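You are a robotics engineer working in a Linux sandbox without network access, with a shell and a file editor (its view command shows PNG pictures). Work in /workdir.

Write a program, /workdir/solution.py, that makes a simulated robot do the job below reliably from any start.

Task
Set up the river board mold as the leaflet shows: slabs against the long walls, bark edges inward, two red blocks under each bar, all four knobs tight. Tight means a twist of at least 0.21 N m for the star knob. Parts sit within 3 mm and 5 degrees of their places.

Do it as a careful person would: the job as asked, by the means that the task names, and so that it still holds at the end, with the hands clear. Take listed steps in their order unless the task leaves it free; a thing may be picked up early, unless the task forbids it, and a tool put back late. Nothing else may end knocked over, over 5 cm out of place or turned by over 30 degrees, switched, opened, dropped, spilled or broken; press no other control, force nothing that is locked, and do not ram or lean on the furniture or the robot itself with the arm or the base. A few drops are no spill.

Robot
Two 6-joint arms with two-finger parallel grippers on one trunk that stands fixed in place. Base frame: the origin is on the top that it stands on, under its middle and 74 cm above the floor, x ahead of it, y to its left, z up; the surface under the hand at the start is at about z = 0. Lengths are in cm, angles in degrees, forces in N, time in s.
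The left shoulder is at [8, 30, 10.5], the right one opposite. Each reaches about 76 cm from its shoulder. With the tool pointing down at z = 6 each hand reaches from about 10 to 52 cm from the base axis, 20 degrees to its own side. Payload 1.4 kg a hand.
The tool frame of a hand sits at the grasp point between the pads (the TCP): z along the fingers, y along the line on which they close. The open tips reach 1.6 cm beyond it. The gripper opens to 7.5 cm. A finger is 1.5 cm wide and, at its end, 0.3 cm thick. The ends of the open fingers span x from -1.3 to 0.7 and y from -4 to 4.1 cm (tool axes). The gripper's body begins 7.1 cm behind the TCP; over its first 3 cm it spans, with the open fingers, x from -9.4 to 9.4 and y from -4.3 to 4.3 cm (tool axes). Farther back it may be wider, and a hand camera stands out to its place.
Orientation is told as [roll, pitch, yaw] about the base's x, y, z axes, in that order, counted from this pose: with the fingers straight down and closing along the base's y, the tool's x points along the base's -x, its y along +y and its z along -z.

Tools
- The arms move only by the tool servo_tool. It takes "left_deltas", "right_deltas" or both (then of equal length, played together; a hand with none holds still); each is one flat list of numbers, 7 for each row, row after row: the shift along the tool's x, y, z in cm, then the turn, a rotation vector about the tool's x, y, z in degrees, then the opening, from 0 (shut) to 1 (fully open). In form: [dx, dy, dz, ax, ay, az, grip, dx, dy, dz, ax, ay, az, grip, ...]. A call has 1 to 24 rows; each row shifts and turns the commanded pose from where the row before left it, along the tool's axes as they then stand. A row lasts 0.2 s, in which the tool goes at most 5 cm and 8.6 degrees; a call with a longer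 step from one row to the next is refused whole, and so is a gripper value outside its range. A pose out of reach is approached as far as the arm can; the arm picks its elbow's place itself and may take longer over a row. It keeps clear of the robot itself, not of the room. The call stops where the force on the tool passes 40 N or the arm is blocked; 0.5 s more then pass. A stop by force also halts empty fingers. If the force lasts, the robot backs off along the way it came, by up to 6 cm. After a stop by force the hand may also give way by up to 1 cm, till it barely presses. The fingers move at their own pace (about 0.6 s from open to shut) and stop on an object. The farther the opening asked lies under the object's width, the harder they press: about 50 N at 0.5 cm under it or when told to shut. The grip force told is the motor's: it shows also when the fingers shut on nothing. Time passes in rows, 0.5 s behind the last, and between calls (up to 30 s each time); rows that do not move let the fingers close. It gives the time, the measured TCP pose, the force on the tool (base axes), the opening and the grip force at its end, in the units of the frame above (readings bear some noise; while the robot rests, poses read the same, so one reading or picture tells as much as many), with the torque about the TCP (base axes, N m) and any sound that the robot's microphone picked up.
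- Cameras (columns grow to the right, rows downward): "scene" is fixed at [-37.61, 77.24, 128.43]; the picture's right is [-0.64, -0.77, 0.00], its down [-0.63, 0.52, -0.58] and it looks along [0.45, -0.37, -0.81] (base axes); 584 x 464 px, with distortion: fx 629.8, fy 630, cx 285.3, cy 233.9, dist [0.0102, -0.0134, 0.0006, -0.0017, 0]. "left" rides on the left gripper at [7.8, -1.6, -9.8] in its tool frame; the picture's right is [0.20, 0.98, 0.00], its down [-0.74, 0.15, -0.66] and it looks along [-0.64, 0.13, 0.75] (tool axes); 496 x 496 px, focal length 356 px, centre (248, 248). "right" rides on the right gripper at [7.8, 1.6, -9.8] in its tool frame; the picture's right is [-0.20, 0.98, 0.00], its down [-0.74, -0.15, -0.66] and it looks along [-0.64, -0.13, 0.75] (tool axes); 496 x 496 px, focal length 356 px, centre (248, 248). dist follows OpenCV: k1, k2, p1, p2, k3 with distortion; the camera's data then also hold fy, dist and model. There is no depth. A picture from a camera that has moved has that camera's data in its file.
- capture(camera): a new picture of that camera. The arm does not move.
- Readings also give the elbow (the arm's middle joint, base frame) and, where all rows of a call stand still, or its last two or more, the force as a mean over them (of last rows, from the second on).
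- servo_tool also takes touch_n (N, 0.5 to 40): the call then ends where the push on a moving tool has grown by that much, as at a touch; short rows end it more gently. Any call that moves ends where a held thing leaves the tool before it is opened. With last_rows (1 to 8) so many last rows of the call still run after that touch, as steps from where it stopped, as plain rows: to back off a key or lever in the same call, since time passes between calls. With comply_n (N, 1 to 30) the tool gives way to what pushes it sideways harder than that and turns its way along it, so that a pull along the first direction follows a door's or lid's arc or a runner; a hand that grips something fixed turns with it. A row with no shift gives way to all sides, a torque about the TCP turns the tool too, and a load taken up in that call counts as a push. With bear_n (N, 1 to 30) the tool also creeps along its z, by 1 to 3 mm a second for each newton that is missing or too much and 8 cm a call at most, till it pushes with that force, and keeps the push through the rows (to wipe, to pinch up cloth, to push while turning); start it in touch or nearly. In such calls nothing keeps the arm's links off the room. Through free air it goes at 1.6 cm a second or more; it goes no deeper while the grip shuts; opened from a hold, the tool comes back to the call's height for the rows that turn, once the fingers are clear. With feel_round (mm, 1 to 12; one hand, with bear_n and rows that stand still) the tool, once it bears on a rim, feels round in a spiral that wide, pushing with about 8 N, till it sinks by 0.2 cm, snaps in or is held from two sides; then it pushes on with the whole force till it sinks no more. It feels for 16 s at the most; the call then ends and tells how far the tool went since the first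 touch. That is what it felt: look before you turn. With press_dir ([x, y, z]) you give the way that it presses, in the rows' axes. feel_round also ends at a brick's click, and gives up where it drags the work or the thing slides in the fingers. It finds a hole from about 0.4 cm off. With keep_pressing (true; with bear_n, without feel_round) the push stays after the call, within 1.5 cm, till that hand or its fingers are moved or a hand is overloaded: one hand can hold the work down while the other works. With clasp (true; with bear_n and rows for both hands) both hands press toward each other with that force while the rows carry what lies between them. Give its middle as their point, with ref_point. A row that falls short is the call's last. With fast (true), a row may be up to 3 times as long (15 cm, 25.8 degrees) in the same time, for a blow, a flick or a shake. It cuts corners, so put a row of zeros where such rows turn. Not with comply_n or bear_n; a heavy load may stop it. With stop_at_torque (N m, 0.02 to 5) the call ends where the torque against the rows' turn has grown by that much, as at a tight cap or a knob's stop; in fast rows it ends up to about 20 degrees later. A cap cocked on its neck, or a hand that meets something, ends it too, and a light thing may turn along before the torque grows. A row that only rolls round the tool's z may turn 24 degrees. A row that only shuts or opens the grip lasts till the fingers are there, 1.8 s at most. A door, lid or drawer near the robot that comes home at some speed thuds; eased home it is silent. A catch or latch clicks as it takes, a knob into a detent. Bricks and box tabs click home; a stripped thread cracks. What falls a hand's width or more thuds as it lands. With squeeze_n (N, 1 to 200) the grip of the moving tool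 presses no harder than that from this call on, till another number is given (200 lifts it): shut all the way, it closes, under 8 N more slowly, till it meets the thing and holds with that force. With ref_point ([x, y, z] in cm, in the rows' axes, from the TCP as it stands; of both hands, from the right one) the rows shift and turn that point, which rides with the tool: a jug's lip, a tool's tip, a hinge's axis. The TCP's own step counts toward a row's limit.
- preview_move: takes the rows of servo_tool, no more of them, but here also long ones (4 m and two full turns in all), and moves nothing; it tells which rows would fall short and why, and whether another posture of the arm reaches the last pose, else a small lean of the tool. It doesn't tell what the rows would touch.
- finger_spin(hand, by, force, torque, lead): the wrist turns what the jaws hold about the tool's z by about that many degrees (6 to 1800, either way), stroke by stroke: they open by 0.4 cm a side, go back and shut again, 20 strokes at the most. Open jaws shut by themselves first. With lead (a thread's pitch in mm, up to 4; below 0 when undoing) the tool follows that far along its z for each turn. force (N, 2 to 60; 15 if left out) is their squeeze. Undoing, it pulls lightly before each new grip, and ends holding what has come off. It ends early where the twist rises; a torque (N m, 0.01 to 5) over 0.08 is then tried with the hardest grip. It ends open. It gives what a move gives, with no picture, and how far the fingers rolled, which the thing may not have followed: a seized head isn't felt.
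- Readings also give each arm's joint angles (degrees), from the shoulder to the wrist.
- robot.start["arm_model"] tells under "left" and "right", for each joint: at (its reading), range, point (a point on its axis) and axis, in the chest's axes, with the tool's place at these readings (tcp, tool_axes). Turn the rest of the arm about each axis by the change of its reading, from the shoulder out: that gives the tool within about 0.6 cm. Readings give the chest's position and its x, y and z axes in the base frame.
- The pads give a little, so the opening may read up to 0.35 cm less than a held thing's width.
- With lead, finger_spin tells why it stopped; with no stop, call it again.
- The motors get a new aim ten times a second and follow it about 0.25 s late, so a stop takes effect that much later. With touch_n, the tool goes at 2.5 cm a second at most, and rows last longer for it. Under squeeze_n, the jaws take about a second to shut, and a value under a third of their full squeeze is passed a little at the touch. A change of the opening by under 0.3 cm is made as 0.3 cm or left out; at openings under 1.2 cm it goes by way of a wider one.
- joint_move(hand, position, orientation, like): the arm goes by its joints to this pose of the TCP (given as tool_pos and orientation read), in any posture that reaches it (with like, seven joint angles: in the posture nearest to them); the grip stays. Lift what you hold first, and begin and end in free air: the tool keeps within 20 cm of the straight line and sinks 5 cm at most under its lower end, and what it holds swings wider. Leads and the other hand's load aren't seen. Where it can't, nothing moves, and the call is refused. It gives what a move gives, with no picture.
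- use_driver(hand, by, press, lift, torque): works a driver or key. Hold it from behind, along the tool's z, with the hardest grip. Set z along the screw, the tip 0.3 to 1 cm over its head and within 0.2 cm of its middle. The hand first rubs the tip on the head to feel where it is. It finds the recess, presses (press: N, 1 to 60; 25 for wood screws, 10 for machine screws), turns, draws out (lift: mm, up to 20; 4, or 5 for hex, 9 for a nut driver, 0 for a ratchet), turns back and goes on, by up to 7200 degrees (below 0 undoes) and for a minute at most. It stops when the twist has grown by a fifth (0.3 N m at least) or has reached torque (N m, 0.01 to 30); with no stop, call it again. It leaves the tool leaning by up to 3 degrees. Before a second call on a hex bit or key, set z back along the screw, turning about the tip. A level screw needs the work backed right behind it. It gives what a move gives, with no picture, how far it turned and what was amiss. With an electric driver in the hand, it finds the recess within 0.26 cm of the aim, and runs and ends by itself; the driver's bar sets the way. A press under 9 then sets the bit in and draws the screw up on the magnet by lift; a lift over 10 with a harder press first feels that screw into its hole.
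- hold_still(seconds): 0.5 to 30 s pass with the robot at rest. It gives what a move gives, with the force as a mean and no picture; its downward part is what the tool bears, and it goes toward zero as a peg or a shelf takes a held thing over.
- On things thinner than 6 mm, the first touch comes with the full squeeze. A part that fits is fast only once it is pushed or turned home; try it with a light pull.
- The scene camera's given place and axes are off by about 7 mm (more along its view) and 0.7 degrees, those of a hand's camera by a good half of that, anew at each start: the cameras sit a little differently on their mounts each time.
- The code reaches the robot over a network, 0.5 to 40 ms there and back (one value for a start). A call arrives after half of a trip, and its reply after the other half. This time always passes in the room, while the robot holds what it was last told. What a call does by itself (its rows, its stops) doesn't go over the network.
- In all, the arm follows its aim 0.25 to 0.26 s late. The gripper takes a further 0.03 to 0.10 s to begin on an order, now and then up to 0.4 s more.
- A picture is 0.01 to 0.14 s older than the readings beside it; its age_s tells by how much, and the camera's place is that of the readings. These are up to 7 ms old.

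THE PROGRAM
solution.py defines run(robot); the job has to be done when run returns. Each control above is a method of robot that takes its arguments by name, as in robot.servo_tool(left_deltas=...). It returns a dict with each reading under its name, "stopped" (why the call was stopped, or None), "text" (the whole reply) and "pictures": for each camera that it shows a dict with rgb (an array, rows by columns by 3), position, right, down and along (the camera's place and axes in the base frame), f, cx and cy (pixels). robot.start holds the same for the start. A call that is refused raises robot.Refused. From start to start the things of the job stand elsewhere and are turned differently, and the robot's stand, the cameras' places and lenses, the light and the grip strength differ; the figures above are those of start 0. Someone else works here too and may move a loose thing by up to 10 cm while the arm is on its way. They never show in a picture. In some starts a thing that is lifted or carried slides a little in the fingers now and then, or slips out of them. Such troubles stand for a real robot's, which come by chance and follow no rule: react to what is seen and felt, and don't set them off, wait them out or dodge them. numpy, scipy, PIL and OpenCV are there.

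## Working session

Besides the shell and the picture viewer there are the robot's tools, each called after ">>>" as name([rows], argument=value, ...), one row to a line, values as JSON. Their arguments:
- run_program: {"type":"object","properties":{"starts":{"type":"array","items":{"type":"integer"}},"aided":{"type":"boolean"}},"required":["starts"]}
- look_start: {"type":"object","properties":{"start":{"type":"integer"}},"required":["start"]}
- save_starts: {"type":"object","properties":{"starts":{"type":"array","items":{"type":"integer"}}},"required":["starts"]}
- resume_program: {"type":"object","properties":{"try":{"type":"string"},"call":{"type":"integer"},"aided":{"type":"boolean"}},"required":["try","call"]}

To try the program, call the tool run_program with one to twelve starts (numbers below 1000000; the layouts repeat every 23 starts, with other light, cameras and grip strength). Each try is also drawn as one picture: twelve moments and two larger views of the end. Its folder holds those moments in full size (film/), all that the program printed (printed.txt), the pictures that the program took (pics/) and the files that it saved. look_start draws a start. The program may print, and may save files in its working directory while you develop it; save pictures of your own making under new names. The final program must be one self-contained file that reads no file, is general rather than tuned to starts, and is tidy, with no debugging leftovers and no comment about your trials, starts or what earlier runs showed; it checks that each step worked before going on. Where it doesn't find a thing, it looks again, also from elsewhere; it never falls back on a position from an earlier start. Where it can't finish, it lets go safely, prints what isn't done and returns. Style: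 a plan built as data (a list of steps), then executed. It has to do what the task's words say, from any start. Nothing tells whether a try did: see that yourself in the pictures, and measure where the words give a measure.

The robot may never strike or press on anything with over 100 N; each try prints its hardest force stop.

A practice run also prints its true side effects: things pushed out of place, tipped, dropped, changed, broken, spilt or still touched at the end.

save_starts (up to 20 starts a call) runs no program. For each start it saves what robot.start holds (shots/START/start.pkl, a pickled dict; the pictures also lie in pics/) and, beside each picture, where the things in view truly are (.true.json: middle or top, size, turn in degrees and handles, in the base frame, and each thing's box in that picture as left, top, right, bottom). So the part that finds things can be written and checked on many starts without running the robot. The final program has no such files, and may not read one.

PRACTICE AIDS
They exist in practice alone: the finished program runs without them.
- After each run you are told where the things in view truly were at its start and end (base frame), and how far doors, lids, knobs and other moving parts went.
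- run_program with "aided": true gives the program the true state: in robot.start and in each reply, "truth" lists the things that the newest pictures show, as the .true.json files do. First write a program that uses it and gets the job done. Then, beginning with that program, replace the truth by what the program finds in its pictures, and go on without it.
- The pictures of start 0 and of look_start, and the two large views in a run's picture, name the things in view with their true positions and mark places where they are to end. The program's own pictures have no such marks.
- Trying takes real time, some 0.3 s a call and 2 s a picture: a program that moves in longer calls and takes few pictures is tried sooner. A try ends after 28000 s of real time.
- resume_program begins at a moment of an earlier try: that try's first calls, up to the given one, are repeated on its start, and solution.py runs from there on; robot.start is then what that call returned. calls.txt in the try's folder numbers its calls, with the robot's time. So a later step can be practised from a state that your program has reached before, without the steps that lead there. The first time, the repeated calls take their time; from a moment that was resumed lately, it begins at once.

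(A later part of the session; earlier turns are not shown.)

```bash
cd /workdir && cat src/p5_*.py src/p6_*.py
```

```text
# ---------------------------------------------------------------- moving an arm

ROW_SHIFT, ROW_TURN, ROWS_A_CALL = 3.5, rad(8), 24
DITHER = rad([1.0, 1.5, -1.5, 1.9, 1.9, 2.4])
DEAD_BAND = rad(0.4)


class Trouble(Exception):
    """A step did not go as planned."""


class Arm:
    """One arm. Its aim is the commanded pose, in the terms of the readings; all other poses are true ones."""

    def __init__(self, robot, hand, world):
        self.robot, self.hand, self.world = robot, hand, world
        self.chain = Chain(robot.start, hand)
        self.reading = Reading(robot.start, hand, self.chain)
        self.aim, self.opening, self.held = self.reading.tool, FULLY_OPEN, None

    def tool(self):
        return self.world.tool(self.reading)

    def truly(self, q):
        T, points, axes = self.chain.forward(q)
        return self.world.arm_error(self.hand, points, axes, self.world.x) @ T

    def reckon(self, T):
        """What is read when the tool is at T: the pose, the joint angles and the room that they leave."""
        read, (q, room) = T, self.chain.solve(T)
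        for _ in range(2 if room > -0.3 else 0):
            error = self.world.arm_error(self.hand, *self.chain.forward(q)[1:], self.world.x)
            read = inverse(error) @ T @ inverse(pose(*self.world.x[self.world.glance]))
            q, room = self.chain.solve(read, q)
        return read, q, room

    def lifted(self, q, height):
        """A posture with the hand higher: straight up as far as it reaches, then by tipping the whole arm back."""
        T = self.chain.forward(q)[0]
        for share in (1, 0.66, 0.33):
            higher, room = self.chain.solve(raised(T, share * height), q)
            if room > rad(2) and higher[2] > rad(8):
                break
        else:
            higher, share = q, 0
        return higher - [0, min(0.5, (1 - share) * height / np.linalg.norm(T[:2, 3] - self.chain.foot)), 0, 0, 0, 0]

    def note(self, reply):
        self.reading = Reading(reply, self.hand, self.chain)
        if reply["stopped"]:
            self.aim = self.reading.tool
        return reply["stopped"]

    def play(self, aims, pace=ROW_SHIFT, **options):
        """Leads the aim through these poses, and returns why it was stopped, if it was."""
        poses = [self.aim]
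        for aim in aims:
            last = poses[-1]
            distance, angle = apart(last, aim)
            count = int(max(distance / pace, angle / ROW_TURN)) + 1
            poses += [blend(last, aim, (i + 1) / count) for i in range(count)]
        for first in range(0, len(poses) - 1, ROWS_A_CALL):
            chunk, rows = poses[first:first + ROWS_A_CALL + 1], []
            for before, after in zip(chunk, chunk[1:]):
                step = inverse(before) @ after
                rows += [*step[:3, 3], *np.degrees(turn_vector(step[:3, :3])), self.opening / FULLY_OPEN]
            self.aim = chunk[-1]
            stop = self.note(self.robot.servo_tool(**{self.hand + "_deltas": [float(v) for v in rows]}, **options))
            if stop:
                return stop
        return None

    def joint_path(self, postures):
        """Postures in short steps, from that of the aim through the given ones."""
        path = [self.chain.solve(self.aim, self.reading.q)[0]]
        for q in postures:
            last = path[-1]
            count = int(np.max(np.abs(q - last) / rad([4, 3.5, 4, 6, 6, 6.5]))) + 1
            path += [last + (q - last) * (i + 1) / count for i in range(count)]
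        return path

    def go(self, aims, pace=ROW_SHIFT):
        stop = self.play(aims, pace)
        if stop:
            raise Trouble(f"the {self.hand} arm was stopped: {stop}")

    def swing(self, postures):
        self.go([self.chain.forward(q)[0] for q in self.joint_path(postures)[1:]])

    def lift(self, height):
        self.swing([self.lifted(self.joint_path([])[0], height)])

    def glide(self, T, pace=1.5):
        """Takes the tool to a pose along a straight line."""
        self.go([self.reckon(T)[0]], pace)

    def shaken(self, aims, sizes):
        """The aims with a to and fro of all joints laid over them, which frees the joints from their friction."""
        q = self.chain.solve(aims[0], self.reading.q)[0]
        back = inverse(self.chain.forward(q)[0])
        return [aim @ back @ self.chain.forward(q + size * DITHER)[0] for aim, size in zip(aims, sizes)]

    def settle(self, T, within=0.1, tries=7):
        """Brings the tool to rest at a pose in free air, till the readings agree with it. Returns what is left.

        Each joint's aim leads by what its friction holds back. A miss that lasts is put down to sag.
        """
        wanted, goal, _ = self.reckon(T)
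        for again in range(tries):
            q = self.chain.solve(self.reading.tool, self.reading.q)[0]
            lead = DEAD_BAND * np.clip((goal - q) / rad(0.2), -1, 1)
            if again:
                sag = np.clip(0.5 * (goal - q), -DEAD_BAND, DEAD_BAND)
                self.aim = self.aim @ inverse(self.reading.tool) @ self.chain.forward(q - sag)[0]
            stations = [q, goal] if apart(wanted, self.reading.tool)[0] > 0.7 else [goal]
            self.go([self.chain.forward(station + lead)[0] for station in stations], 0.8)
            distance, angle = apart(wanted, self.reading.tool)
            print('   settle %s %s' % (10*(self.reading.tool-wanted)[:3,3], np.degrees(turn_vector(self.reading.tool[:3,:3]@wanted[:3,:3].T))))  #DEV
            if distance + 6 * angle < within or again > 1 and distance > 0.6:
                break
        return distance

    def grip(self, opening):
        self.opening = opening
        self.go([self.aim])

    def picture(self):
        view = View(self.robot.capture(camera=self.hand)["pictures"][self.hand], self.reading)
        self.world.open(view)
        return view


# ---------------------------------------------------------------- choosing grasps, stopovers and paths

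# The robot's own camera pole and the feet of its arms: x, y, radius, height.
POSTS = ((0, 0, 5.0, 80), (6, 30, 4.8, 13.5), (6, -30, 4.8, 13.5))
PITCHES = rad([0, -12, -22, -30, -36])
HOVER = 0.5

# Shares of a path's way and of its wrist roll: rolling all along, or only in the middle of the way.
STAGES = ([(0, 0), (1, 1)], [(0, 0), (0.3, 0), (0.7, 1), (1, 1)])

# A way to take a part: the tool's pose in the part's frame before and after the fingers shut, and their opening.
Take = namedtuple("Take", "arm approach grasp opening")


def alike(part, T):
    """The poses that are as good as T, by the part's symmetry."""
    return [T @ pose(yaw=yaw) for yaw in np.arange(0, 2 * np.pi - 0.01, part.shape.period or np.pi / 6)]


def grasps(part, pitch):
    handling = HANDLING[part.kind]
    height = handling.tip + 0.55 * np.cos(pitch) + 0.6 * abs(np.sin(pitch))
    spins = np.arange(0, 2 * np.pi - 0.01, min(np.pi, part.shape.period or np.pi / 6))
    return [pose(*handling.middle, height, 0, pitch, spin) @ DOWN @ pose(z=0.55 - FINGER_TIP) for spin in spins]


def rolled(part, grasp, roll):
    """A grasp tipped about a thin part's length. The part tips with it as the fingers shut."""
    pivot = HANDLING[part.kind].tip + 1.0
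    return pose(z=pivot + 1.2 * abs(np.sin(roll)), roll=roll) @ pose(z=-pivot) @ grasp


class Planner:
    """Judges poses and paths against the arms' reach and against all that stands on the table."""

    def __init__(self, world, room, arms):
        self.world, self.room, self.arms = world, room, arms

    def clearance(self, points, radii=0.0, skip=None):
        """The least gap between these balls and anything but the table and the part to be skipped."""
        z, cells = points[:, 2], self.room.cells(points)
        columns = [(gaps[cells], height) for height, gaps in self.room.gaps.items()]
        columns += [(np.hypot(points[:, 0] - x, points[:, 1] - y) - radius, height) for x, y, radius, height in POSTS]
        gaps = [np.maximum(beside, z - height) for beside, height in columns]
        for part in self.world.parts:
            if part.known and part is not skip and not isinstance(part.parent, str):
                local = carry(inverse(self.world.place(part)), points)
                if np.hypot(local[:, 0], local[:, 1]).min() < part.shape.high[0] + 9:
                    gaps += [np.maximum(low - local, local - high).max(axis=1) for low, high in part.shape.blocks]
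        return np.min(np.array(gaps) - radii)

    def hand_clearance(self, arm, T, opening, skip=None):
        points, radii = gripper_balls(arm.hand, round(opening, 1))
        return self.clearance(carry(T, points), radii, skip)

    def ease(self, arm, T, opening, part):
        """How freely the hand can be at T and lift from there: 2 at best, 0 if it cannot."""
        _, q, room = arm.reckon(T)
        if room < rad(2) or q[2] < rad(10):
            return 0
        gap = min(self.hand_clearance(arm, at, opening, part) for at in (raised(T, 0.5), arm.truly(arm.lifted(q, 3))))
        spare = arm.chain.limits[5, 1] - abs(q[5])
        return (gap > 0.2) * (min(gap / 1.5, 1) + min(room / rad(7), spare / rad(20), 1))

    def take_ease(self, arm, part, T):
        """The ease of taking a part with the tool at T, and the opening for it."""
        width = HANDLING[part.kind].width
        return max((self.ease(arm, T, opening, part) * worth, opening)
                   for opening, worth in ((min(width + 3.0, FULLY_OPEN), 1.0), (width + 1.6, 0.75)))

    def seat_ease(self, part, grasp, seat):
        """The ease of bringing a part so held down onto its seat, and the best of the like poses there."""
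        handling, arm = HANDLING[part.kind], self.arms["left"]
        best = (0, seat)
        for goal in alike(part, seat):
            T = self.world.place(self.world.base) @ goal @ grasp
            if arm.reckon(raised(T, handling.ledges[0] + HOVER + 0.2))[2] > rad(1.5):
                best = max(best, (self.ease(arm, T, handling.width + 0.6, part), goal), key=lambda option: option[0])
        return best

    def stroke(self, part, seat):
        """The longest turn that the hand can give a knob on this seat: the tool's first pose over it, and the angle."""
        arm, centre = self.arms["left"], self.world.place(self.world.base) @ seat
        yaws = arm.chain.bearing(centre[:2, 3]) - heading(centre) + rad(np.arange(120, -121, -15))
        tools = [pose(z=0.3, yaw=yaw) @ grasps(part, 0)[0] for yaw in yaws]
        eases = np.array([self.ease(arm, centre @ T, FULLY_OPEN, part) for T in tools])
        eases *= [arm.reckon(raised(centre @ T, HANDLING["knob"].ledges[0] + HOVER))[2] > rad(1.5) for T in tools]
        for steps in (12, 8, 4):
            ease, first = max((eases[i:i + steps + 1].min(), i) for i in range(len(tools) - steps))
            if ease:
                return tools[first], rad(15 * steps)
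        raise Trouble("the hand has no room to turn a knob")

    def stopovers(self, part, now):
        """Free places on the table in easy reach of the left arm, the nearest to a pose first."""
        foot = self.arms["left"].chain.foot
        yaws = [0.0] if part.shape.round else heading(now) + np.arange(12) * np.pi / 6
        spots = [pose(*(foot + radius * np.array([np.cos(bearing), np.sin(bearing)])), yaw=yaw)
                 for radius in (25, 29, 33, 37, 41) for bearing in rad(np.arange(-84, 91, 6)) for yaw in yaws]
        spots.sort(key=lambda T: np.dot(apart(T, now), (1, 6)) + 0.6 * abs(np.linalg.norm(T[:2, 3] - foot) - 33))
        points = part.shape.points[part.shape.points[:, 2] == part.shape.height][::2] * [1, 1, 0]
        for T in spots:
            outline = carry(T, points)
            known = self.room.bare[self.room.cells(outline)] > 0
            if known.mean() > 0.8 and self.clearance(outline, skip=part) > (3.0 if part.shape.round else 2.0):
                yield T

    def takes(self, part):
        """The ways to take a part from where it lies, the best first."""
        now, found = self.world.place(part), []
        for rolls in ([0], rad([-12, 12]), rad([-22, 22])) if part.kind == "end wall" else ([0],):
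            for roll, pitch, arm in itertools.product(rolls, PITCHES, self.arms.values()):
                for grasp in grasps(part, pitch):
                    approach = rolled(part, grasp, roll)
                    ease, opening = self.take_ease(arm, part, now @ approach)
                    found += [(ease + 2 * pitch, Take(arm, approach, grasp, opening))] if ease else []
            if found:
                break
        return [take for _, take in sorted(found, key=lambda option: -option[0])]

    def route(self, part, seats):
        """The next carry of a part: a take, and either the number of one of these seats or a stopover on the table."""
        left, takes = self.arms["left"], self.takes(part)
        steepest = np.cos(rad(5 if part.kind == "knob" else 25))
        for take in takes:
            if take.arm is left and -take.grasp[2, 2] > steepest:
                ease, index = max((self.seat_ease(part, take.grasp, seat)[0], i) for i, seat in enumerate(seats))
                if ease:
                    return take, index, None
        finals = [grasp for grasp in grasps(part, 0) if any(self.seat_ease(part, grasp, seat)[0] for seat in seats)]
        for wanted in (1.6, 0.01) if takes and finals else ():
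            for spot in self.stopovers(part, self.world.place(part)):
                if any(self.take_ease(left, part, spot @ grasp)[0] > wanted for grasp in finals):
                    for take, goal in itertools.product(takes[:3], alike(part, spot)):
                        if self.ease(take.arm, goal @ take.grasp, take.opening, part) > wanted:
                            return take, None, goal
        raise Trouble(f"no way to carry the {part.kind} was found")

    def path(self, arm, goal):
        """The postures through which an arm gets to the goal posture with room round its hand and load."""
        points, radii = gripper_balls(arm.hand, round(arm.opening, 1))
        if arm.held:
            load = carry(DOWN @ pose(*self.world.x[arm.held.slot]), arm.held.shape.points[::3])
            points, radii = np.r_[points, load], np.r_[radii, np.zeros(len(load))]
        options, ends = [], (arm.joint_path([])[0], goal)
        heights = [arm.truly(q)[2, 3] for q in ends]
        levels = [level for level in (0, 9, 11, 13, 15.5, 18, 21, 25, 30) if level == 0 or level > min(heights)]
        for stages, level in itertools.product(STAGES, levels):
            first, last = (arm.lifted(q, max(0, level - height)) for q, height in zip(ends, heights))
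            postures = [first + (last - first) * np.r_[[way] * 5, roll] for way, roll in stages] + [goal]
            clouds = [carry(arm.truly(q), points) for q in arm.joint_path(postures)]
            gaps = np.array([min(self.clearance(cloud, radii), np.min(cloud[:, 2] - radii) - 2.5) for cloud in clouds])
            ramps = [gaps[end] + 0.25 * np.array([np.abs(cloud - clouds[end]).max() for cloud in clouds]) for end in (0, -1)]
            shortfalls = np.maximum(np.minimum(2.2, np.minimum(*ramps)) - gaps, 0)
            if shortfalls.max() < 0.3:
                return postures
            options.append((np.sum(shortfalls ** 2), postures))
        print('  tight path %.2f'%min(o[0] for o in options))  #DEV
        return min(options, key=lambda option: option[0])[1]
```

```bash
cd /workdir && cat src/p7_*.py
```

```text
# ---------------------------------------------------------------- the work

KIT = ["base"] + ["long wall"] * 2 + ["walnut slab", "maple slab"] + ["end wall", "bar"] * 2 + ["block", "knob"] * 4


def vantage(swing, reach, side):
    """A posture from which a hand's camera looks steeply down, to the inner (1) or outer (-1) side of its arm."""
    shoulder, elbow, wrist, tilt = {"near": (-28, 102, 82, 22), "middle": (-10, 88, 81, 22), "far": (10, 66, 78, 27)}[reach]
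    return rad([swing, shoulder, elbow, wrist, 90 - side * tilt, side * 104])


VANTAGES = {
    "left": [vantage(0, "near", -1), vantage(-20, "near", -1), vantage(-55, "middle", -1), vantage(-60, "far", -1),
             vantage(-40, "far", -1), vantage(-70, "far", 1), vantage(-90, "near", 1), vantage(-45, "near", 1),
             vantage(5, "middle", 1)],
    "right": [vantage(40, "middle", 1), vantage(45, "near", 1), vantage(15, "near", 1), vantage(-15, "near", 1),
              vantage(20, "middle", 1), vantage(45, "middle", -1)]}
PARKED = {"left": vantage(-25, "near", 1), "right": vantage(-30, "near", -1)}

STILL = np.r_[0.03, 0.03, 0, 0, 0, rad(0.1)]
IN_HAND = np.r_[0.3, 0.1, 0.3, rad([1.5, 2.5, 1.5])]
SLIDES = (0.25 * IN_HAND, IN_HAND, IN_HAND * [3, 1, 3, 1, 4, 1])
SEATED = np.r_[0.12, 0.12, 0.12, rad([0.7, 0.7, 1.0])]
SWEEP = 1.1

# A slab is laid off its wall by a finger's room, and against the way that it drifts as it is pushed home.
SLAB_GAP, SLAB_DRIFT, SLAB_TILT = 1.35, 0.08, rad(4)
SLAB_WAY = ((0.35, 4.3), (0.35, 3.0), (-0.15, 3.0), (-0.15, 1.6))
KNOB_TORQUE, TWIST_STEP, THREAD = 0.3, rad(7.5), 6 * 2 * np.pi


class Workshop:
    """The two arms, what is known of the table, and the skills that the plan calls on."""

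    def __init__(self, robot):
        self.robot, self.world, self.room = robot, World(KIT), Room()
        self.arms = {hand: Arm(robot, hand, self.world) for hand in ("left", "right")}
        self.left = self.arms["left"]
        self.planner = Planner(self.world, self.room, self.arms)

    # ---- looking

    def survey(self):
        """Finds the errors of arms and cameras, the parts, and what else stands on the table."""
        world, views = self.world, []
        for hand, arm in self.arms.items():
            world.match_fingers(View(self.robot.start["pictures"][hand], arm.reading))
            arm.swing([arm.lifted(arm.reading.q, 6), PARKED[hand] if hand == "right" else VANTAGES[hand][0]])
        for hand, arm in self.arms.items():
            for q in VANTAGES[hand]:
                arm.swing([q])
                views.append(arm.picture())
            arm.swing([PARKED[hand]])
        prior = world.P.copy()
        for view in views:
            self.read(view, least=0.8)
        world.P = prior
        for part in world.parts:
            world.loosen(part.slot, lying(2.0, rad(6)))
        for view in views:
            self.read(view, least=0.62)
            self.room.add(world, view)
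        self.room.finish()
        print('survey',sum(p.known for p in world.parts),np.degrees(world.x[:6]))  #DEV

    def read(self, view, least):
        """Sets a picture right by the parts that are known, and looks for the others in it."""
        world = self.world
        world.open(view)
        known = world.in_view(view)
        share = world.match(view, known) if known else None
        absent = set()
        for part in world.parts if share is None or share > 0.45 else ():
            if part.known and part.parent is None and vacant(world, view, part):
                part.known = False
            if not part.known and part.kind not in absent and not discover(world, view, part, least):
                absent.add(part.kind)

    def seek(self, part):
        """Looks for a part from above, first where it was last and then all over the table."""
        world, last = self.world, self.world.place(part)[:2, 3]
        part.known = False
        looks = [(arm, q + [shift, 0, 0, 0, 0, 0], shift) for shift in (0, rad(-11))
                 for hand, arm in self.arms.items() for q in VANTAGES[hand]]
        looks.sort(key=lambda look: np.linalg.norm(look[0].truly(look[1])[:2, 3] - last) - 200 * look[2])
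        for arm, q, _ in looks:
            self.travel(arm, q)
            view = arm.picture()
            if discover(world, view, part, 0.62):
                return
        raise Trouble(f"the {part.kind} was not found")

    def sight_loose(self, arm, part):
        """Looks at a part that lies on the table."""
        world, view = self.world, arm.picture()
        if not (world.follow(view, [part], [lying(0.5, rad(2.5))], 0.7)
                or discover(world, view, part, 0.62, world.place(part)[:2, 3], 13)):
            self.seek(part)

    def sight_held(self, arm, view, spreads=SLIDES):
        """Measures how the part sits in the fingers."""
        part = arm.held
        if abs(arm.reading.opening - HANDLING[part.kind].width) > 0.75:
            raise Trouble(f"the {part.kind} is not in the fingers")
        if self.world.follow(view, [part], spreads, 0.65) is False:
            raise Trouble(f"the {part.kind} does not show in the fingers")
        print('   held',np.r_[self.world.x[part.slot[:3]],np.degrees(self.world.x[part.slot[3:]])],arm.reading.opening)  #DEV

    def sight_mold(self, view):
        """Sets the picture right by the base and what is seated on it."""
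        world = self.world
        parts = [world.base] + [part for part in world.parts if part.known and part.parent is world.base]
        if world.follow(view, parts, [STILL, lying(0.4, rad(1.5))], 0.55) is False:
            raise Trouble("the mold is not where it was")

    # ---- carrying

    def remoteness(self, part):
        """How far a part lies from the left arm."""
        return np.linalg.norm(self.world.place(part)[:2, 3] - self.left.chain.foot) if part.known else np.inf

    def park(self, but=None):
        for arm in self.arms.values():
            if arm is not but and np.abs(arm.reading.q - PARKED[arm.hand]).max() > 0.1:
                arm.swing(self.planner.path(arm, PARKED[arm.hand]))

    def travel(self, arm, q):
        """Takes an arm to a posture, with the other one out of its way."""
        self.park(but=arm)
        arm.swing(self.planner.path(arm, q))

    def travel_over(self, arm, T, height):
        _, q, room = arm.reckon(T)
        if room < 0:
            raise Trouble(f"the {arm.hand} arm does not reach")
        self.travel(arm, arm.lifted(q, height))

    def grasp_of(self, arm):
        """The tool's pose in the frame of the part that it holds."""
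        return inverse(DOWN @ pose(*self.world.x[arm.held.slot]))

    def pick(self, part, take):
        """Takes a part. Tells whether it did: not if it was moved meanwhile, or slid in the fingers."""
        world, arm = self.world, take.arm
        planned, height = world.place(part), part.shape.height + 1.3
        arm.opening = take.opening
        self.travel_over(arm, planned @ take.approach, height)
        here, on_table = arm.reading, part.parent is None
        self.sight_loose(arm, part)
        now = world.place(part)
        if part.shape.round:
            now = min(alike(part, now), key=lambda T: apart(T, planned)[1])
        distance, angle = apart(now, planned)
        print(' pick',part.kind,arm.hand,numbers(now)[[0,1,5]],'moved %.2f %.1f'%(distance,np.degrees(angle)))  #DEV
        T = now @ take.approach
        if arm.reading is not here or distance > 1.5 or angle > rad(15) or arm.reckon(T)[2] < rad(0.5):
            return False
        arm.settle(arm.truly(arm.lifted(arm.reckon(T)[1], height)), within=0.3)
        arm.settle(T, within=0.15)
        arm.grip(0)
        arm.held = part
        world.put(part, arm.hand, DOWN @ inverse(take.grasp), IN_HAND)
        arm.lift(2.5)
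        self.sight_held(arm, arm.picture())
        slid = inverse(take.grasp) @ self.grasp_of(arm)
        if on_table and (abs(slid[2, 3]) > 0.7 or slid[2, 2] < np.cos(rad(12))):
            print('SLID',part.kind,numbers(slid))  #DEV
            self.set_down(arm, now, take.opening)
        return arm.held is part

    def let_go(self, arm, opening, parent, T, spread):
        """Opens the fingers on a part that rests at T."""
        part, arm.held = arm.held, None
        self.world.put(part, parent, T, spread)
        arm.aim = blend(arm.aim, arm.reading.tool, 0.5)
        arm.grip(opening)

    def set_down(self, arm, goal, opening):
        """Puts the held part on the table."""
        part, T = arm.held, goal @ self.grasp_of(arm)
        if apart(T, arm.tool())[0] > 3:
            self.travel_over(arm, T, 2.0)
            arm.settle(raised(T, 0.8), within=0.4)
        arm.glide(raised(T, -0.5), pace=0.3)
        x, y, *_, yaw = numbers(self.world.place(part, arm.reading))
        print(' set down',numbers(self.world.place(part, arm.reading)))  #DEV
        self.let_go(arm, opening, None, pose(x, y, yaw=yaw), lying(0.2, rad(1.5)))
        arm.lift(part.shape.height + 1.5)

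    def unload(self, arm):
        """Puts what a hand holds on a free place of the table. If the hand is empty, its part counts as lost."""
        part, world = arm.held, self.world
        arm.grip(0)
        if arm.reading.opening < 0.5:
            world.put(part, None, pose(*arm.tool()[:2, 3]), FLAT)
            arm.held, part.known = None, False
            return
        arm.lift(3.0)
        opening = min(arm.reading.opening + 2.5, FULLY_OPEN)
        for spot in self.planner.stopovers(part, world.place(part, arm.reading)):
            for grasp in grasps(part, min(0, world.x[part.slot[4]])):
                if self.planner.ease(arm, spot @ grasp, opening, part) > 1:
                    world.put(part, arm.hand, DOWN @ inverse(grasp), IN_HAND)
                    return self.set_down(arm, spot, opening)
        raise Trouble(f"no place for the {part.kind} was found")

    def recover(self):
        """Empties both hands and draws them up."""
        for arm in self.arms.values():
            for _ in range(3):
                try:
                    if arm.held:
                        self.unload(arm)
                    if arm.tool()[2, 3] < 16:
                        arm.grip(min(arm.reading.opening + 1.2, FULLY_OPEN) if arm.opening == 0 else arm.opening)
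                        arm.lift(6.0)
                    break
                except Trouble as trouble:
                    print("While clearing a hand:", trouble)

    def fetch(self, part, seats):
        """Gets a part into the left hand, held so that it can go on one of these seats. Returns its number."""
        for _ in range(7):
            if not part.known:
                self.seek(part)
            take, seat, stopover = self.planner.route(part, seats)
            if self.pick(part, take):
                if seat is not None:
                    return seat
                self.set_down(take.arm, stopover, take.opening)
        raise Trouble(f"the {part.kind} could not be taken")

    # ---- seating

    def tool_for(self, goal):
        """Where the tool has to be for the held part to be at this pose in the mold."""
        return self.world.place(self.world.base) @ goal @ self.grasp_of(self.left)

    def offset(self, part, goal):
        """How far a part is off a pose in the mold: the shift of its middle, and the worst miss of its two ends."""
        world = self.world
        T = inverse(world.place(world.base) @ goal) @ world.place(part, self.left.reading)
        ends = np.array([[-1, 0, 0], [1, 0, 0]]) * min(part.shape.high[0], STUD_Y) * (not part.shape.round)
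        return T[:3, 3], np.abs(carry(T, ends) - ends).max(axis=0)

    def look_down(self):
        view = self.left.picture()
        self.sight_held(self.left, view)
        self.sight_mold(view)

    def align(self, goal, within):
        """Brings the held part to a pose over the mold, by its pictures."""
        arm = self.left
        for _ in range(3):
            arm.settle(self.tool_for(goal))
            self.look_down()
            shift, miss = self.offset(arm.held, goal)
            print('  align',10*shift,10*miss)  #DEV
            if miss[:2].max() < within:
                return

    def sink(self, goal, height):
        """Lowers the held part to a height over its seat with trembling joints. Returns the height that it gets to."""
        arm = self.left
        start, end = arm.aim, arm.reckon(self.tool_for(raised(goal, height)))[0]
        count = max(5, int(apart(start, end)[0] / 0.4))
        aims = [blend(start, end, (i + 1) / count) for i in range(count)] + [end] * 3
        rows = np.arange(len(aims))
        arm.go(arm.shaken(aims, 0.6 * (-1) ** rows * np.minimum(1, rows[::-1] / 4)))
        shift, miss = self.offset(arm.held, goal)
        print('  sink %.2f'%height,10*shift,10*miss,arm.reading.force)  #DEV
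        return shift[2]

    def sweep(self, goal, height, angle):
        """Drags the held part crosswise over what it has caught on, with a light push, so that it can drop past."""
        arm = self.left
        strokes = [(0, 0), (0, 1), (0, -1), (0, 0), (1, 0), (-1, 0), (0, 0)]
        spots = [goal @ pose(*pose(yaw=angle)[:2, :2] @ stroke * SWEEP, height - 0.65) for stroke in strokes]
        arm.go([arm.reckon(self.tool_for(spot))[0] for spot in spots], pace=0.28)
        print('  sweep',10*self.offset(arm.held, goal)[0])  #DEV

    def insert(self, goal):
        """Leads the held part past its ledges and onto its seat. It never leans on one by more than a few newtons."""
        ledges = HANDLING[self.left.held.kind].ledges
        height, angles = ledges[0] + HOVER, list(rad([0, 45, 180, 225, 90, 135, 270, 315]))
        self.align(raised(goal, height), within=0.08)
        while angles:
            ledge = next((ledge for ledge in ledges if ledge < height + 0.7), 0)
            before, height = height, self.sink(goal, max(min(height, ledge) - 0.9, -0.55))
            if height < 0.3 or height < 0.45 and ledge == 0:
                return
            if height > before - 0.3:
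                self.align(raised(goal, height + HOVER), within=0.12)
                self.sweep(goal, height, angles.pop(0))
        raise Trouble(f"the {self.left.held.kind} does not go in")

    def bring(self, part, seat):
        """Carries the held part to well over its seat, and returns the pose that it is to take there."""
        arm, entry = self.left, HANDLING[part.kind].ledges[0]
        ease, goal = self.planner.seat_ease(part, self.grasp_of(arm), seat)
        if not ease:
            raise Trouble(f"the {part.kind} cannot be seated as it is held")
        self.travel_over(arm, self.tool_for(raised(goal, entry + HOVER)), 1.5)
        self.look_down()
        return goal

    def release(self, goal):
        """Lets go of a seated part, as widely as there is room, and draws the fingers up."""
        arm, part = self.left, self.left.held
        openings = np.minimum(arm.reading.opening + np.array([3.4, 2.4, 1.5, 0.7]), FULLY_OPEN)
        roomy = (o for o in openings if self.planner.hand_clearance(arm, raised(arm.tool(), 0.5), o, part) > 0.4)
        self.let_go(arm, next(roomy, openings[-1]), self.world.base, goal, SEATED)
        arm.lift(max(3.0, HANDLING[part.kind].ledges[0] + 0.5))

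    def fit(self, part, seat):
        """Lowers a wall or a bar onto its seat."""
        goal = self.bring(part, seat)
        self.insert(goal)
        self.release(goal)

    def lay(self, goal):
        """Brings the held part exactly over its seat, all but touching it, and lets it go."""
        part = self.left.held
        self.align(raised(goal, 0.15), within=0.08)
        print('  laid',10*self.offset(part, goal)[0],TRU(self,part,goal))  #DEV
        if self.offset(part, raised(goal, 0.15))[1].max() > 0.35:
            raise Trouble(f"the {part.kind} does not get down to its place")
        self.release(goal)

    def lay_block(self, part, seat):
        goal = self.bring(part, seat)
        self.align(raised(goal, HOVER), within=0.2)
        self.lay(goal)

    def lay_slab(self, part, seat):
        """Leads a slab between the end walls, first one end and then the other, and lays it down."""
        goal = self.bring(part, seat)
        way = [goal @ pose(x, 0, height, pitch=-SLAB_TILT) for x, height in SLAB_WAY]
        self.align(way[0], within=0.15)
        for T in way[1:]:
            self.left.settle(self.tool_for(T), within=0.2)
        self.look_down()
        print('  between',10*self.offset(part, way[-1])[1])  #DEV
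        if self.offset(part, way[-1])[1][2] > 0.4:
            raise Trouble(f"the {part.kind} has caught on an end wall")
        self.lay(goal @ pose(SLAB_DRIFT))

    # ---- checking

    def inspect(self, part, seat):
        """Looks at a part in the mold. Returns how far it is off its seat, like offset."""
        arm, world = self.left, self.world
        goal = min(alike(part, seat), key=lambda T: apart(T, pose(*world.x[part.slot]))[1])
        if apart(arm.tool(), world.place(part))[0] > 12:
            grasp = max(grasps(part, 0), key=lambda grasp: arm.reckon(world.place(part) @ grasp)[2])
            self.travel_over(arm, world.place(part) @ grasp, 4.0)
        arm.opening = FULLY_OPEN
        arm.lift(2.0)
        view = arm.picture()
        part.known = False
        self.sight_mold(view)
        flat = part.kind == "block" or "slab" in part.kind
        world.put(part, world.base, goal, 0)
        if not world.follow(view, [part], [lying(0.2, rad(1.5)), lying(0.7, rad(4))] if flat else [SEATED, 4 * SEATED], 0.6):
            part.known, part.seat = False, None
            raise Trouble(f"the {part.kind} does not show at its place")
        shift, miss = self.offset(part, goal)
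        print(' INSPECT',part.kind,10*shift,10*miss,TRU(self,part,goal))  #DEV
        return shift, miss

    def check(self, part, seat):
        """Makes sure that a part sits right. If it does not, it is to be taken and seated again."""
        shift, miss = self.inspect(part, seat)
        if np.linalg.norm(shift[:2]) > (0.2 if part.kind == "block" else 0.3) or miss[2] > 0.35:
            part.seat = None
            raise Trouble(f"the {part.kind} is off its place")

    def push_home(self, part, seat):
        """Pushes a slab by its bark edge against the long wall."""
        arm, world, handling = self.left, self.world, HANDLING[part.kind]
        home = seat @ pose(y=SLAB_GAP)
        bark = world.place(world.base) @ home @ pose(handling.middle[0], SLAB_BACK - handling.width - 0.4, 0.6 + FINGER_TIP)
        spin = max((DOWN, pose(yaw=np.pi) @ DOWN), key=lambda T: arm.reckon(bark @ T)[2] - apart(bark @ T, arm.tool())[1])
        start = bark @ pose(y=-SLAB_GAP - 0.6) @ spin
        self.inspect(part, seat)  #DEV
        arm.opening = 0
        self.travel_over(arm, start, 3.5)
        arm.settle(raised(start, 1.8), within=0.2)
        arm.glide(raised(start, -0.2), pace=0.6)
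        arm.glide(bark @ pose(y=1.3) @ spin, pace=0.3)
        print('  push',numbers(inverse(bark)@arm.tool())[:3],arm.reading.force)  #DEV
        arm.glide(bark @ pose(y=-0.8) @ spin, pace=0.6)
        arm.lift(3.5)
        world.put(part, world.base, home, SEATED)
        if self.inspect(part, home)[0][1] < -0.15:
            raise Trouble(f"the {part.kind} does not lie against the wall")

    # ---- screwing

    def twist(self, stud, tool, angle, step):
        """Turns the tool clockwise about a stud. Returns the angle that it got through, and whether the twist stopped it."""
        arm, before = self.left, heading(self.left.reading.tool)
        aims = [arm.reckon(stud @ pose(yaw=-yaw) @ tool)[0] for yaw in np.arange(step, angle + 1e-6, step)]
        stop = arm.play(aims, stop_at_torque=KNOB_TORQUE)
        turned = wrap(before - heading(arm.reading.tool) - np.pi / 2) + np.pi / 2
        print('  twist %.0f'%np.degrees(turned),10*(inverse(stud)@arm.tool())[:3,3],arm.reading.force,arm.reading.opening,stop)  #DEV
        return turned, bool(stop) and "torque" in stop

    def start_thread(self, part, seat):
        """Sets the held knob on its stud and turns it till it withstands a light pull."""
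        arm, world, entry = self.left, self.world, HANDLING[part.kind].ledges[0]
        tool, angle = self.planner.stroke(part, seat)
        for way in rad([0, 45, 180, 225, 90, 135]):
            goal = seat @ pose(yaw=heading(tool) - heading(self.grasp_of(arm)))
            self.travel_over(arm, self.tool_for(raised(goal, entry + HOVER)), 0.5)
            self.look_down()
            self.align(raised(goal, entry + HOVER), within=0.07)
            arm.glide(self.tool_for(raised(goal, 0.5)), pace=0.2)
            if self.offset(part, goal)[0][2] > entry - 0.4:
                self.sweep(goal, entry - 0.2, way)
            arm.glide(self.tool_for(raised(goal, 0.2)), pace=0.2)
            print('  on stud',10*self.offset(part, goal)[0])  #DEV
            if np.linalg.norm(self.offset(part, goal)[0][:2]) < 0.5:
                part.turned, _ = self.twist(world.place(world.base) @ goal, raised(self.grasp_of(arm), 0.2), angle, TWIST_STEP)
                low = arm.tool()
                arm.play([arm.reckon(raised(low, 1.8))[0]], pace=0.3)
                print('  pull',10*(arm.tool()-low)[:3,3],arm.reading.force)  #DEV
                if arm.tool()[2, 3] - low[2, 3] < 0.6:
                    arm.play([arm.reckon(low)[0]])
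                    return self.let_go(arm, FULLY_OPEN, world.base, seat, SEATED)
            arm.lift(1.5)
        raise Trouble("the knob does not take to its thread")

    def regrip(self, stud, tool):
        """Opens the fingers round a knob, turns back and takes the knob again."""
        arm = self.left
        arm.grip(FULLY_OPEN)
        if apart(arm.tool(), stud @ tool)[0] > 1.5:
            self.travel_over(arm, stud @ tool, 3.0)
            self.sight_mold(arm.picture())
        back = wrap(heading(stud @ tool) - heading(arm.tool()) - np.pi / 2) + np.pi / 2
        yaws = np.linspace(back, 0, int(abs(back) / TWIST_STEP) + 1, endpoint=False)[1:]
        arm.go([arm.reckon(stud @ pose(z=0.6, yaw=-yaw) @ tool)[0] for yaw in yaws])
        arm.settle(stud @ tool, within=0.4)
        arm.grip(0)
        if abs(arm.reading.opening - HANDLING["knob"].width) > 0.6:
            raise Trouble("the fingers have missed the knob")

    def tighten(self, part, seat):
        """Runs a knob down, stroke by stroke, till the twist has stopped the hand twice in a row."""
        arm, world = self.left, self.world
        tool, angle = self.planner.stroke(part, seat)
        while part.turned < 2 * THREAD:
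            stud = world.place(world.base) @ seat
            self.regrip(stud, tool)
            turned, stopped = self.twist(stud, tool, angle, TWIST_STEP)
            part.turned += turned
            if stopped and self.twist(stud, pose(yaw=-turned) @ tool, rad(16), rad(2))[1]:
                break
        else:
            raise Trouble("the knob does not get tight")
        print(' TIGHT %.0f'%np.degrees(part.turned))  #DEV
        goal = seat @ pose(yaw=heading(inverse(stud) @ arm.tool() @ DOWN))
        world.put(part, world.base, goal, SEATED)
        arm.grip(FULLY_OPEN)
        arm.lift(3.0)
        if part.turned < 0.8 * THREAD and self.inspect(part, goal)[0][2] > 0.3:
            raise Trouble("the knob is stuck above its bar")
```

```bash
cd /workdir && cat src/p8_*.py wrap.py dev.py ed.py t36.py t32.py t31.py
```

```text
# ---------------------------------------------------------------- the plan

# A step seats parts of these kinds: one skill gets a held part onto a seat, the other finishes and checks it.
Step = namedtuple("Step", "name kinds seats place finish")
ACROSS = np.pi / 2
TRIES = 5

PLAN = [
    Step("long walls over the studs", ["long wall"],
         [pose(yaw=side) @ pose(0, STUD_Y, PLATE_TOP) for side in (0, np.pi)], Workshop.fit, Workshop.check),
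    Step("end walls in the slots", ["end wall"],
         [pose(x, 0, PLATE_TOP, yaw=ACROSS) for x in (-SLOT_X, SLOT_X)], Workshop.fit, Workshop.check),
    Step("slabs against the long walls", ["walnut slab", "maple slab"],
         [pose(yaw=side) @ pose(0, WALL_FACE - SLAB_BACK - SLAB_GAP, PLATE_TOP) for side in (0, np.pi)],
         Workshop.lay_slab, Workshop.push_home),
    Step("blocks on the slabs", ["block"],
         [pose(x, y, SLAB_TOP) for x in (-STUD_X, STUD_X) for y in (-BLOCK_Y, BLOCK_Y)], Workshop.lay_block, Workshop.check),
    Step("bars over the studs", ["bar"],
         [pose(x, 0, WALL_TOP, yaw=ACROSS) for x in (-STUD_X, STUD_X)], Workshop.fit, Workshop.check),
    Step("knobs tight", ["knob"],
         [pose(x, y, BAR_TOP) for x in (-STUD_X, STUD_X) for y in (-STUD_Y, STUD_Y)], Workshop.start_thread, Workshop.tighten),
]


def carry_out(shop, step):
    """Seats the parts of one step, the nearest first, and tries again after a trouble. Tells whether all sit."""
    parts = [part for part in shop.world.parts if part.kind in step.kinds]
    failures = dict.fromkeys(parts, 0)
    while not all(part.done for part in parts):
        checkpoint(shop)  #DEV
        part = min((part for part in parts if not part.done), key=lambda part: (failures[part], shop.remoteness(part)))
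        if failures[part] == TRIES:
            return False
        try:
            if part.seat is None:
                free = [i for i in range(len(step.seats)) if all(other.seat != i for other in parts)]
                index = free[shop.fetch(part, [step.seats[i] for i in free])]
                step.place(shop, part, step.seats[index])
                part.seat = index
            step.finish(shop, part, step.seats[part.seat])
            part.done = True
        except (Trouble, shop.robot.Refused) as trouble:
            print(f"Trouble with the {part.kind}: {trouble}")
            failures[part] += 1
            checkpoint(shop,'trouble')  #DEV
            shop.recover()
    return True


def run(robot):
    np.set_printoptions(precision=2,suppress=True,linewidth=200)  #DEV
    shop, steps = Workshop(robot), list(PLAN)
    try:
        shop.survey()
        while steps and carry_out(shop, steps[0]):
            steps.pop(0)
        shop.park()
    except (Trouble, robot.Refused) as trouble:
        print("Trouble:", trouble)
        shop.recover()
    print("Not done: " + "; ".join(step.name for step in steps) if steps else "The mold is set up.")
    FINAL(shop)  #DEV


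# ======== DEV WRAPPER
import pickle as _pk, time as _tm, traceback as _tb
def _pack(r):
    r=dict(r);r.pop('truth',None) if False else None
    if r.get('pictures'): r['pictures']={k:dict(p,rgb=cv2.imencode('.png',p['rgb'])[1]) for k,p in r['pictures'].items()}
    return r
class _Log:
    def __init__(s,robot): s.robot=robot;s.start=robot.start;s.Refused=robot.Refused;s.log=[('start',{},_pack(robot.start))];s.t=0
    def __getattr__(s,name):
        def f(**k):
            t=_tm.time()
            try: r=getattr(s.robot,name)(**k)
            except s.Refused as e: s.log.append((name,k,str(e)));raise
            s.t+=_tm.time()-t;s.log.append((name,k,_pack(r)));return r
        return f
_run=run
def run(robot):
    L=_Log(robot);t=_tm.time()
    try: _run(L)
    except SystemExit: pass
    except Exception: print(_tb.format_exc()[-500:])
    _flush();_pk.dump(_VIEWS,open('views.pkl','wb'));_pk.dump(L.log,open('log.pkl','wb'))
    print('calls',len(L.log),'pics',sum(l[0]=='capture' for l in L.log),'real %.0f robot %.0f'%(_tm.time()-t,L.t))
    print('\n'.join(_SUM[-25:]))
_SUM=[];_lines=[];_print=print
def print(*a,**k):
    """everything goes to full.txt; only the last lines reach the tool's reply"""
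    t=' '.join(map(str,a));open('full.txt','a').write(t+'\n')
    if not t.startswith(' '): _print(t)
# ---- checkpoints for resume_program
RESUME=globals().get('RESUME')
def checkpoint(shop,tag=''):
    W=shop.world;n=len(shop.robot.log)-1+_BASE[0]
    ix=lambda p: W.parts.index(p) if isinstance(p,Part) else p
    S=dict(x=W.x,P=W.P,parts=[(ix(p.parent),p.known,p.seat,{k:v for k,v in vars(p).items() if k not in('parent','known','seat','shape','slot','kind')}) for p in W.parts],room={k:v for k,v in vars(shop.room).items() if k!='grid'},
           arms={h:dict(aim=a.aim,opening=a.opening,held=ix(a.held),chain=vars(a.chain),reading=vars(a.reading)) for h,a in shop.arms.items()})
    import zlib;open('state_%d.pkl'%n,'wb').write(zlib.compress(_pk.dumps(S)))
    print(' == checkpoint',n,tag,'t=%.0f'%next(l[2]['time_s'] for l in shop.robot.log[::-1] if isinstance(l[2],dict) and 'time_s' in l[2]))
_BASE=[0]
def restore(robot,blob):
    import zlib;S=_pk.loads(zlib.decompress(blob))
    shop=Workshop.__new__(Workshop);shop.robot=robot;W=shop.world=World(KIT);shop.room=Room();vars(shop.room).update(S['room'])
    W.x,W.P=S['x'],S['P'];px=lambda i: W.parts[i] if isinstance(i,int) else i
    for p,(a,k,s,e) in zip(W.parts,S['parts']): p.parent,p.known,p.seat=px(a),k,s;vars(p).update(e)
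    shop.arms={}
    for h,d in S['arms'].items():
        a=shop.arms[h]=Arm.__new__(Arm);a.robot,a.hand,a.world=robot,h,W
        a.chain=Chain.__new__(Chain);vars(a.chain).update(d['chain']);a.reading=Reading.__new__(Reading);vars(a.reading).update(d['reading'])
        a.aim,a.opening,a.held=d['aim'],d['opening'],px(d['held'])
    shop.left=shop.arms['left'];shop.planner=Planner(W,shop.room,shop.arms)
    return shop
if RESUME:
    import base64;_BASE[0]=RESUME[0];_W=Workshop
    def _new(robot):
        global Workshop
        Workshop=_W;s=restore(robot,base64.b64decode(RESUME[1]));s.survey=lambda:None;return s
    Workshop=_new
# ---- the estimate after each picture, for rp.py
_VIEWS=[];_PEND=[]
def _flush():
    while _PEND:
        i,arm,v=_PEND.pop();W=arm.world
        _VIEWS.append((i,arm.hand,W.x.copy(),W.P.astype('float32'),[(W.parts.index(p.parent) if isinstance(p.parent,Part) else p.parent,p.known) for p in W.parts],vars(v.reading)))
_pic,_play=Arm.picture,Arm.play
def _picture(self):
    _flush();v=_pic(self);_PEND.append((len(self.robot.log)-1,self,v));print('    [pic %d]'%len(_VIEWS));return v
def _playing(self,*a,**k): _flush();return _play(self,*a,**k)
Arm.picture,Arm.play=_picture,_playing
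# ---- truth, in aided runs
_NAMES={'mold base':'base','long white wall':'long wall','yellow end wall':'end wall','clamp bar':'bar','dark walnut slab':'walnut slab','pale maple slab':'maple slab','red block':'block','star knob':'knob'}
def _things(r):
    T=r.get('truth') if isinstance(r,dict) else None
    return (T['things'] if isinstance(T,dict) else T) or []
def TRU(shop,part,goal):
    T=_things(shop.robot.log[-1][2]);b=[t for l in shop.robot.log[::-1][:60] for t in _things(l[2]) if t['name']=='mold base']
    c=[t for t in T if _NAMES.get(t['name'])==part.kind]
    if not b or not c: return ''
    B=pose(*b[0]['centre'][:2],0,yaw=rad(b[0]['yaw']))
    B=min((B,B@pose(yaw=np.pi)),key=lambda A:apart(A,shop.world.place(shop.world.base))[1])
    return 'true',min((10*(carry(inverse(B@goal),t['centre'])-[0,0,part.shape.height/2]) for t in c),key=np.linalg.norm)
def FINAL(shop): pass
import sys,pickle,glob,time,json
import numpy as np
np.set_printoptions(precision=2,suppress=True,linewidth=220)
_src=''.join(open(f).read() for f in sorted(glob.glob('/workdir/src/p*.py')))
open('/tmp/allsrc.py','w').write(_src)
exec(compile(_src,'/tmp/allsrc.py','exec'))
from sheet import sheet
def overlay(W,view,parts=None,s=2):
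    im=cv2.resize(view.rgb,None,fx=s,fy=s,interpolation=cv2.INTER_CUBIC)
    m=cv2.resize(view.clear,None,fx=s,fy=s)==0; im[m]=(im[m]*0.8+[0,0,40]).astype('uint8')
    parts=parts if parts is not None else W.in_view(view)
    if parts:
        S=W.sight(view,parts)
        if len(S.pixels):
            st,off=view.edges(S,4)
            ok=((st>0.25)&(np.abs(off)<1.3)).any(1)
            for p,o in zip(S.pixels,ok): cv2.circle(im,tuple(int(v*16) for v in (p+0.5)*s-0.5),12*s//2+4,(0,255,0) if o else (255,0,255),-1,cv2.LINE_AA,4)
    return im
def truth_pose(t):
    n=t['name'];x,y,z=t['centre'];a=rad(t['yaw'])
    k={'mold base':'base','long white wall':'long wall','yellow end wall':'end wall','clamp bar':'bar','dark walnut slab':'walnut slab','pale maple slab':'maple slab','red block':'block','star knob':'knob'}.get(n)
    if k in('end wall','bar'): a+=np.pi/2
    if k=='knob': a+=np.pi/6
    return k,pose(x,y,t['foot_top_z'][0],0,0,a)

def unpack(r):
    if isinstance(r,dict) and r.get('pictures'): r=dict(r,pictures={k:dict(p,rgb=cv2.imdecode(p['rgb'],1)) for k,p in r['pictures'].items()})
    return r
def load(run): return pickle.load(open(glob.glob(f'/workdir/runs/{run}/log.pkl')[-1],'rb'))
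class EndOfLog(BaseException): pass
class Replay:
    class Refused(Exception): pass
    def __init__(s,run,strict=True): s.log=load(run);s.start=unpack(s.log[0][2]);s.i=0;s.strict=strict
    def __getattr__(s,name):
        def f(**k):
            s.i+=1
            if s.i>=len(s.log) or s.log[s.i][0]!=name: raise EndOfLog(f'{s.i} {name}')
            r=s.log[s.i][2]
            if isinstance(r,str): raise s.Refused(r)
            return unpack(r)
        return f
def views_of(run):
    L=load(run);st=unpack(L[0][2]);K={h:Chain(st,h) for h in('left','right')};last=st;V=[]
    for n,k,r in L[1:]:
        if n=='capture':
            h=k['camera'];V.append(View(unpack(r)['pictures'][h],Reading(last,h,K[h]) if h in K else None))
        elif isinstance(r,dict) and 'left_tool_pos' in r: last=r
    return st,V
def truths(s):
    T={}
    for f in glob.glob(f'/workdir/shots/{s%23}/pics/*.true.json'):
        for t in json.load(open(f))['things']: T[(t['name'],tuple(t['centre']))]=t
    return [a for a in map(truth_pose,T.values()) if a[0]]
def checkpoint(*a): pass
def TRU(*a): return ''
def FINAL(*a): pass
def sub(f,a,b,n=1):
    f=_f(f);s=open(f).read(); assert a in s,(f,a); open(f,'w').write(s.replace(a,b) if n==0 else s.replace(a,b,n))
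def between(f,a,b,t):
    f=_f(f);s=open(f).read();i=s.index(a);j=s.index(b,i) if b else len(s);open(f,'w').write(s[:i]+t+s[j:])
import glob
def _f(f): return glob.glob('/workdir/src/p%s*.py'%f)[0] if isinstance(f,int) else f
"""coverage of the vantages"""
from dev import *
st=pickle.load(open('shots/0/start.pkl','rb'))
W=World(KIT)
class R: start=st
A={h:Arm(R,h,W) for h in('left','right')}
def cover(h,q,P):
    a=A[h];T=a.chain.forward(q)[0];v=View(st['pictures'][h],a.reading);W.open(v)
    cam=T@inverse(a.reading.tool)@v.told
    px=v.project(cam,P);clear=cv2.erode(v.clear,np.ones((25,25),'uint8'),borderValue=0)
    return (v.sample(clear,px)>0)&(np.linalg.norm(P[...,:2]-cam[:2,3],axis=-1)<1.0*cam[2,3]),T,cam
room=Room();P=np.dstack([room.grid,np.ones(room.SIZE)])
def draw(V):
    n=sum(cover(h,q,P)[0].astype(int) for h in V for q in V[h])
    im=np.array([[255,255,255],[255,220,160],[170,220,170],[120,190,140]],'uint8')[np.minimum(n,3)];im=cv2.resize(im,None,fx=4,fy=4,interpolation=0)
    px=lambda p:np.rint((p[...,:2]-room.ORIGIN)/room.STEP*4+2).astype('int32')
    for s in range(23):
        for k,T in truths(s):
            if k!='base': o=SHAPES[k].outline;cv2.polylines(im,[px(carry(T,np.c_[o,0*o[:,0]]))],True,(200,0,0) if k=='block' else (0,0,0) if k=='knob' else (90,90,200),1)
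    for x,y,r,h in POSTS: cv2.circle(im,tuple(map(int,px(np.array([x,y])))),int(r*8),(255,0,255))
    for g in range(-60,111,10): cv2.line(im,tuple(map(int,px(np.array([-20,g])))),tuple(map(int,px(np.array([90,g])))),(200,200,200) if g else (0,0,0))
    for g in range(-10,81,10): cv2.line(im,tuple(map(int,px(np.array([g,-65])))),tuple(map(int,px(np.array([g,115])))),(200,200,200) if g else (0,0,0))
    cv2.imwrite('view/a.png',np.ascontiguousarray(im.transpose(1,0,2)[::-1,::-1])[120:,:,::-1])
if __name__=='__main__':
    draw(VANTAGES)
"""offline routing of all parts after the survey"""
from t22 import *
def first_state(run): return min(int(f.split('_')[-1][:-4]) for f in glob.glob(f'/workdir/runs/{run}/state_*.pkl'))
def sim(run):
    S=offline(run,first_state(run));W=S.world;P=S.planner;out=[];t=time.time()
    for step in PLAN:
        parts=[p for p in W.parts if p.kind in step.kinds];todo=list(parts);free=list(range(len(step.seats)));fails=0
        while todo and fails<len(todo):
            todo.sort(key=S.remoteness);part=todo[fails]
            if not part.known: out.append('?'+part.kind);todo.remove(part);continue
            try:
                s=''
                for _ in range(4):
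                    take,i,stop=P.route(part,[step.seats[k] for k in free]);s+=take.arm.hand[0]
                    if i is None: W.put(part,None,stop,0)
                    else:
                        seat=step.seats[free.pop(i)]
                        if 'slab' in part.kind: seat=seat@pose(y=SLAB_GAP)
                        if part.kind=='knob': s+='%d'%round(np.degrees(P.stroke(part,seat)[1])/60)
                        W.put(part,W.base,seat,0);break
                else: raise Trouble('loop')
                out.append(s);todo.remove(part);fails=0
            except Trouble as e: out.append('!%s%s'%(part.kind,numbers(W.place(part))[[0,1,5]]));fails+=1
        out.append('|')
    print(run,' '.join(out),'%.0fs'%(time.time()-t),flush=True)
if __name__=='__main__':
    for r in sys.argv[1:]: sim(r)
from t22 import *
from rp import shots,build
def at(run,state,pic):
    S=offline(run,state);L,V=shots(run);W,v=build(L,V[pic]);w=S.world;w.x,w.P=W.x,W.P
    for p,q in zip(w.parts,W.parts):
        p.known=q.known;p.parent=w.parts[W.parts.index(q.parent)] if isinstance(q.parent,Part) else q.parent
    a=S.arms[v.reading.hand];a.reading=v.reading;a.aim=v.reading.tool
    a.held=next((p for p in w.parts if p.parent==a.hand),None);a.opening=0 if a.held else v.reading.opening
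    return S,a,v
if __name__=='__main__':
    S,a,v=at('023_start14',237,61);P=S.planner
    for seat in PLAN[3].seats:
        ease,goal=P.seat_ease(a.held,S.grasp_of(a),seat);T=S.tool_for(raised(goal,.5));q=a.lifted(a.reckon(T)[1],1.5)
        print(ease,numbers(T@DOWN),np.degrees(q))
        post=P.path(a,q);print([a.truly(p)[2,3] for p in post])
        pts,rr=gripper_balls('left',0.0)
        print([round(P.clearance(carry(a.truly(x),pts),rr),1) for x in a.joint_path(post)])
```

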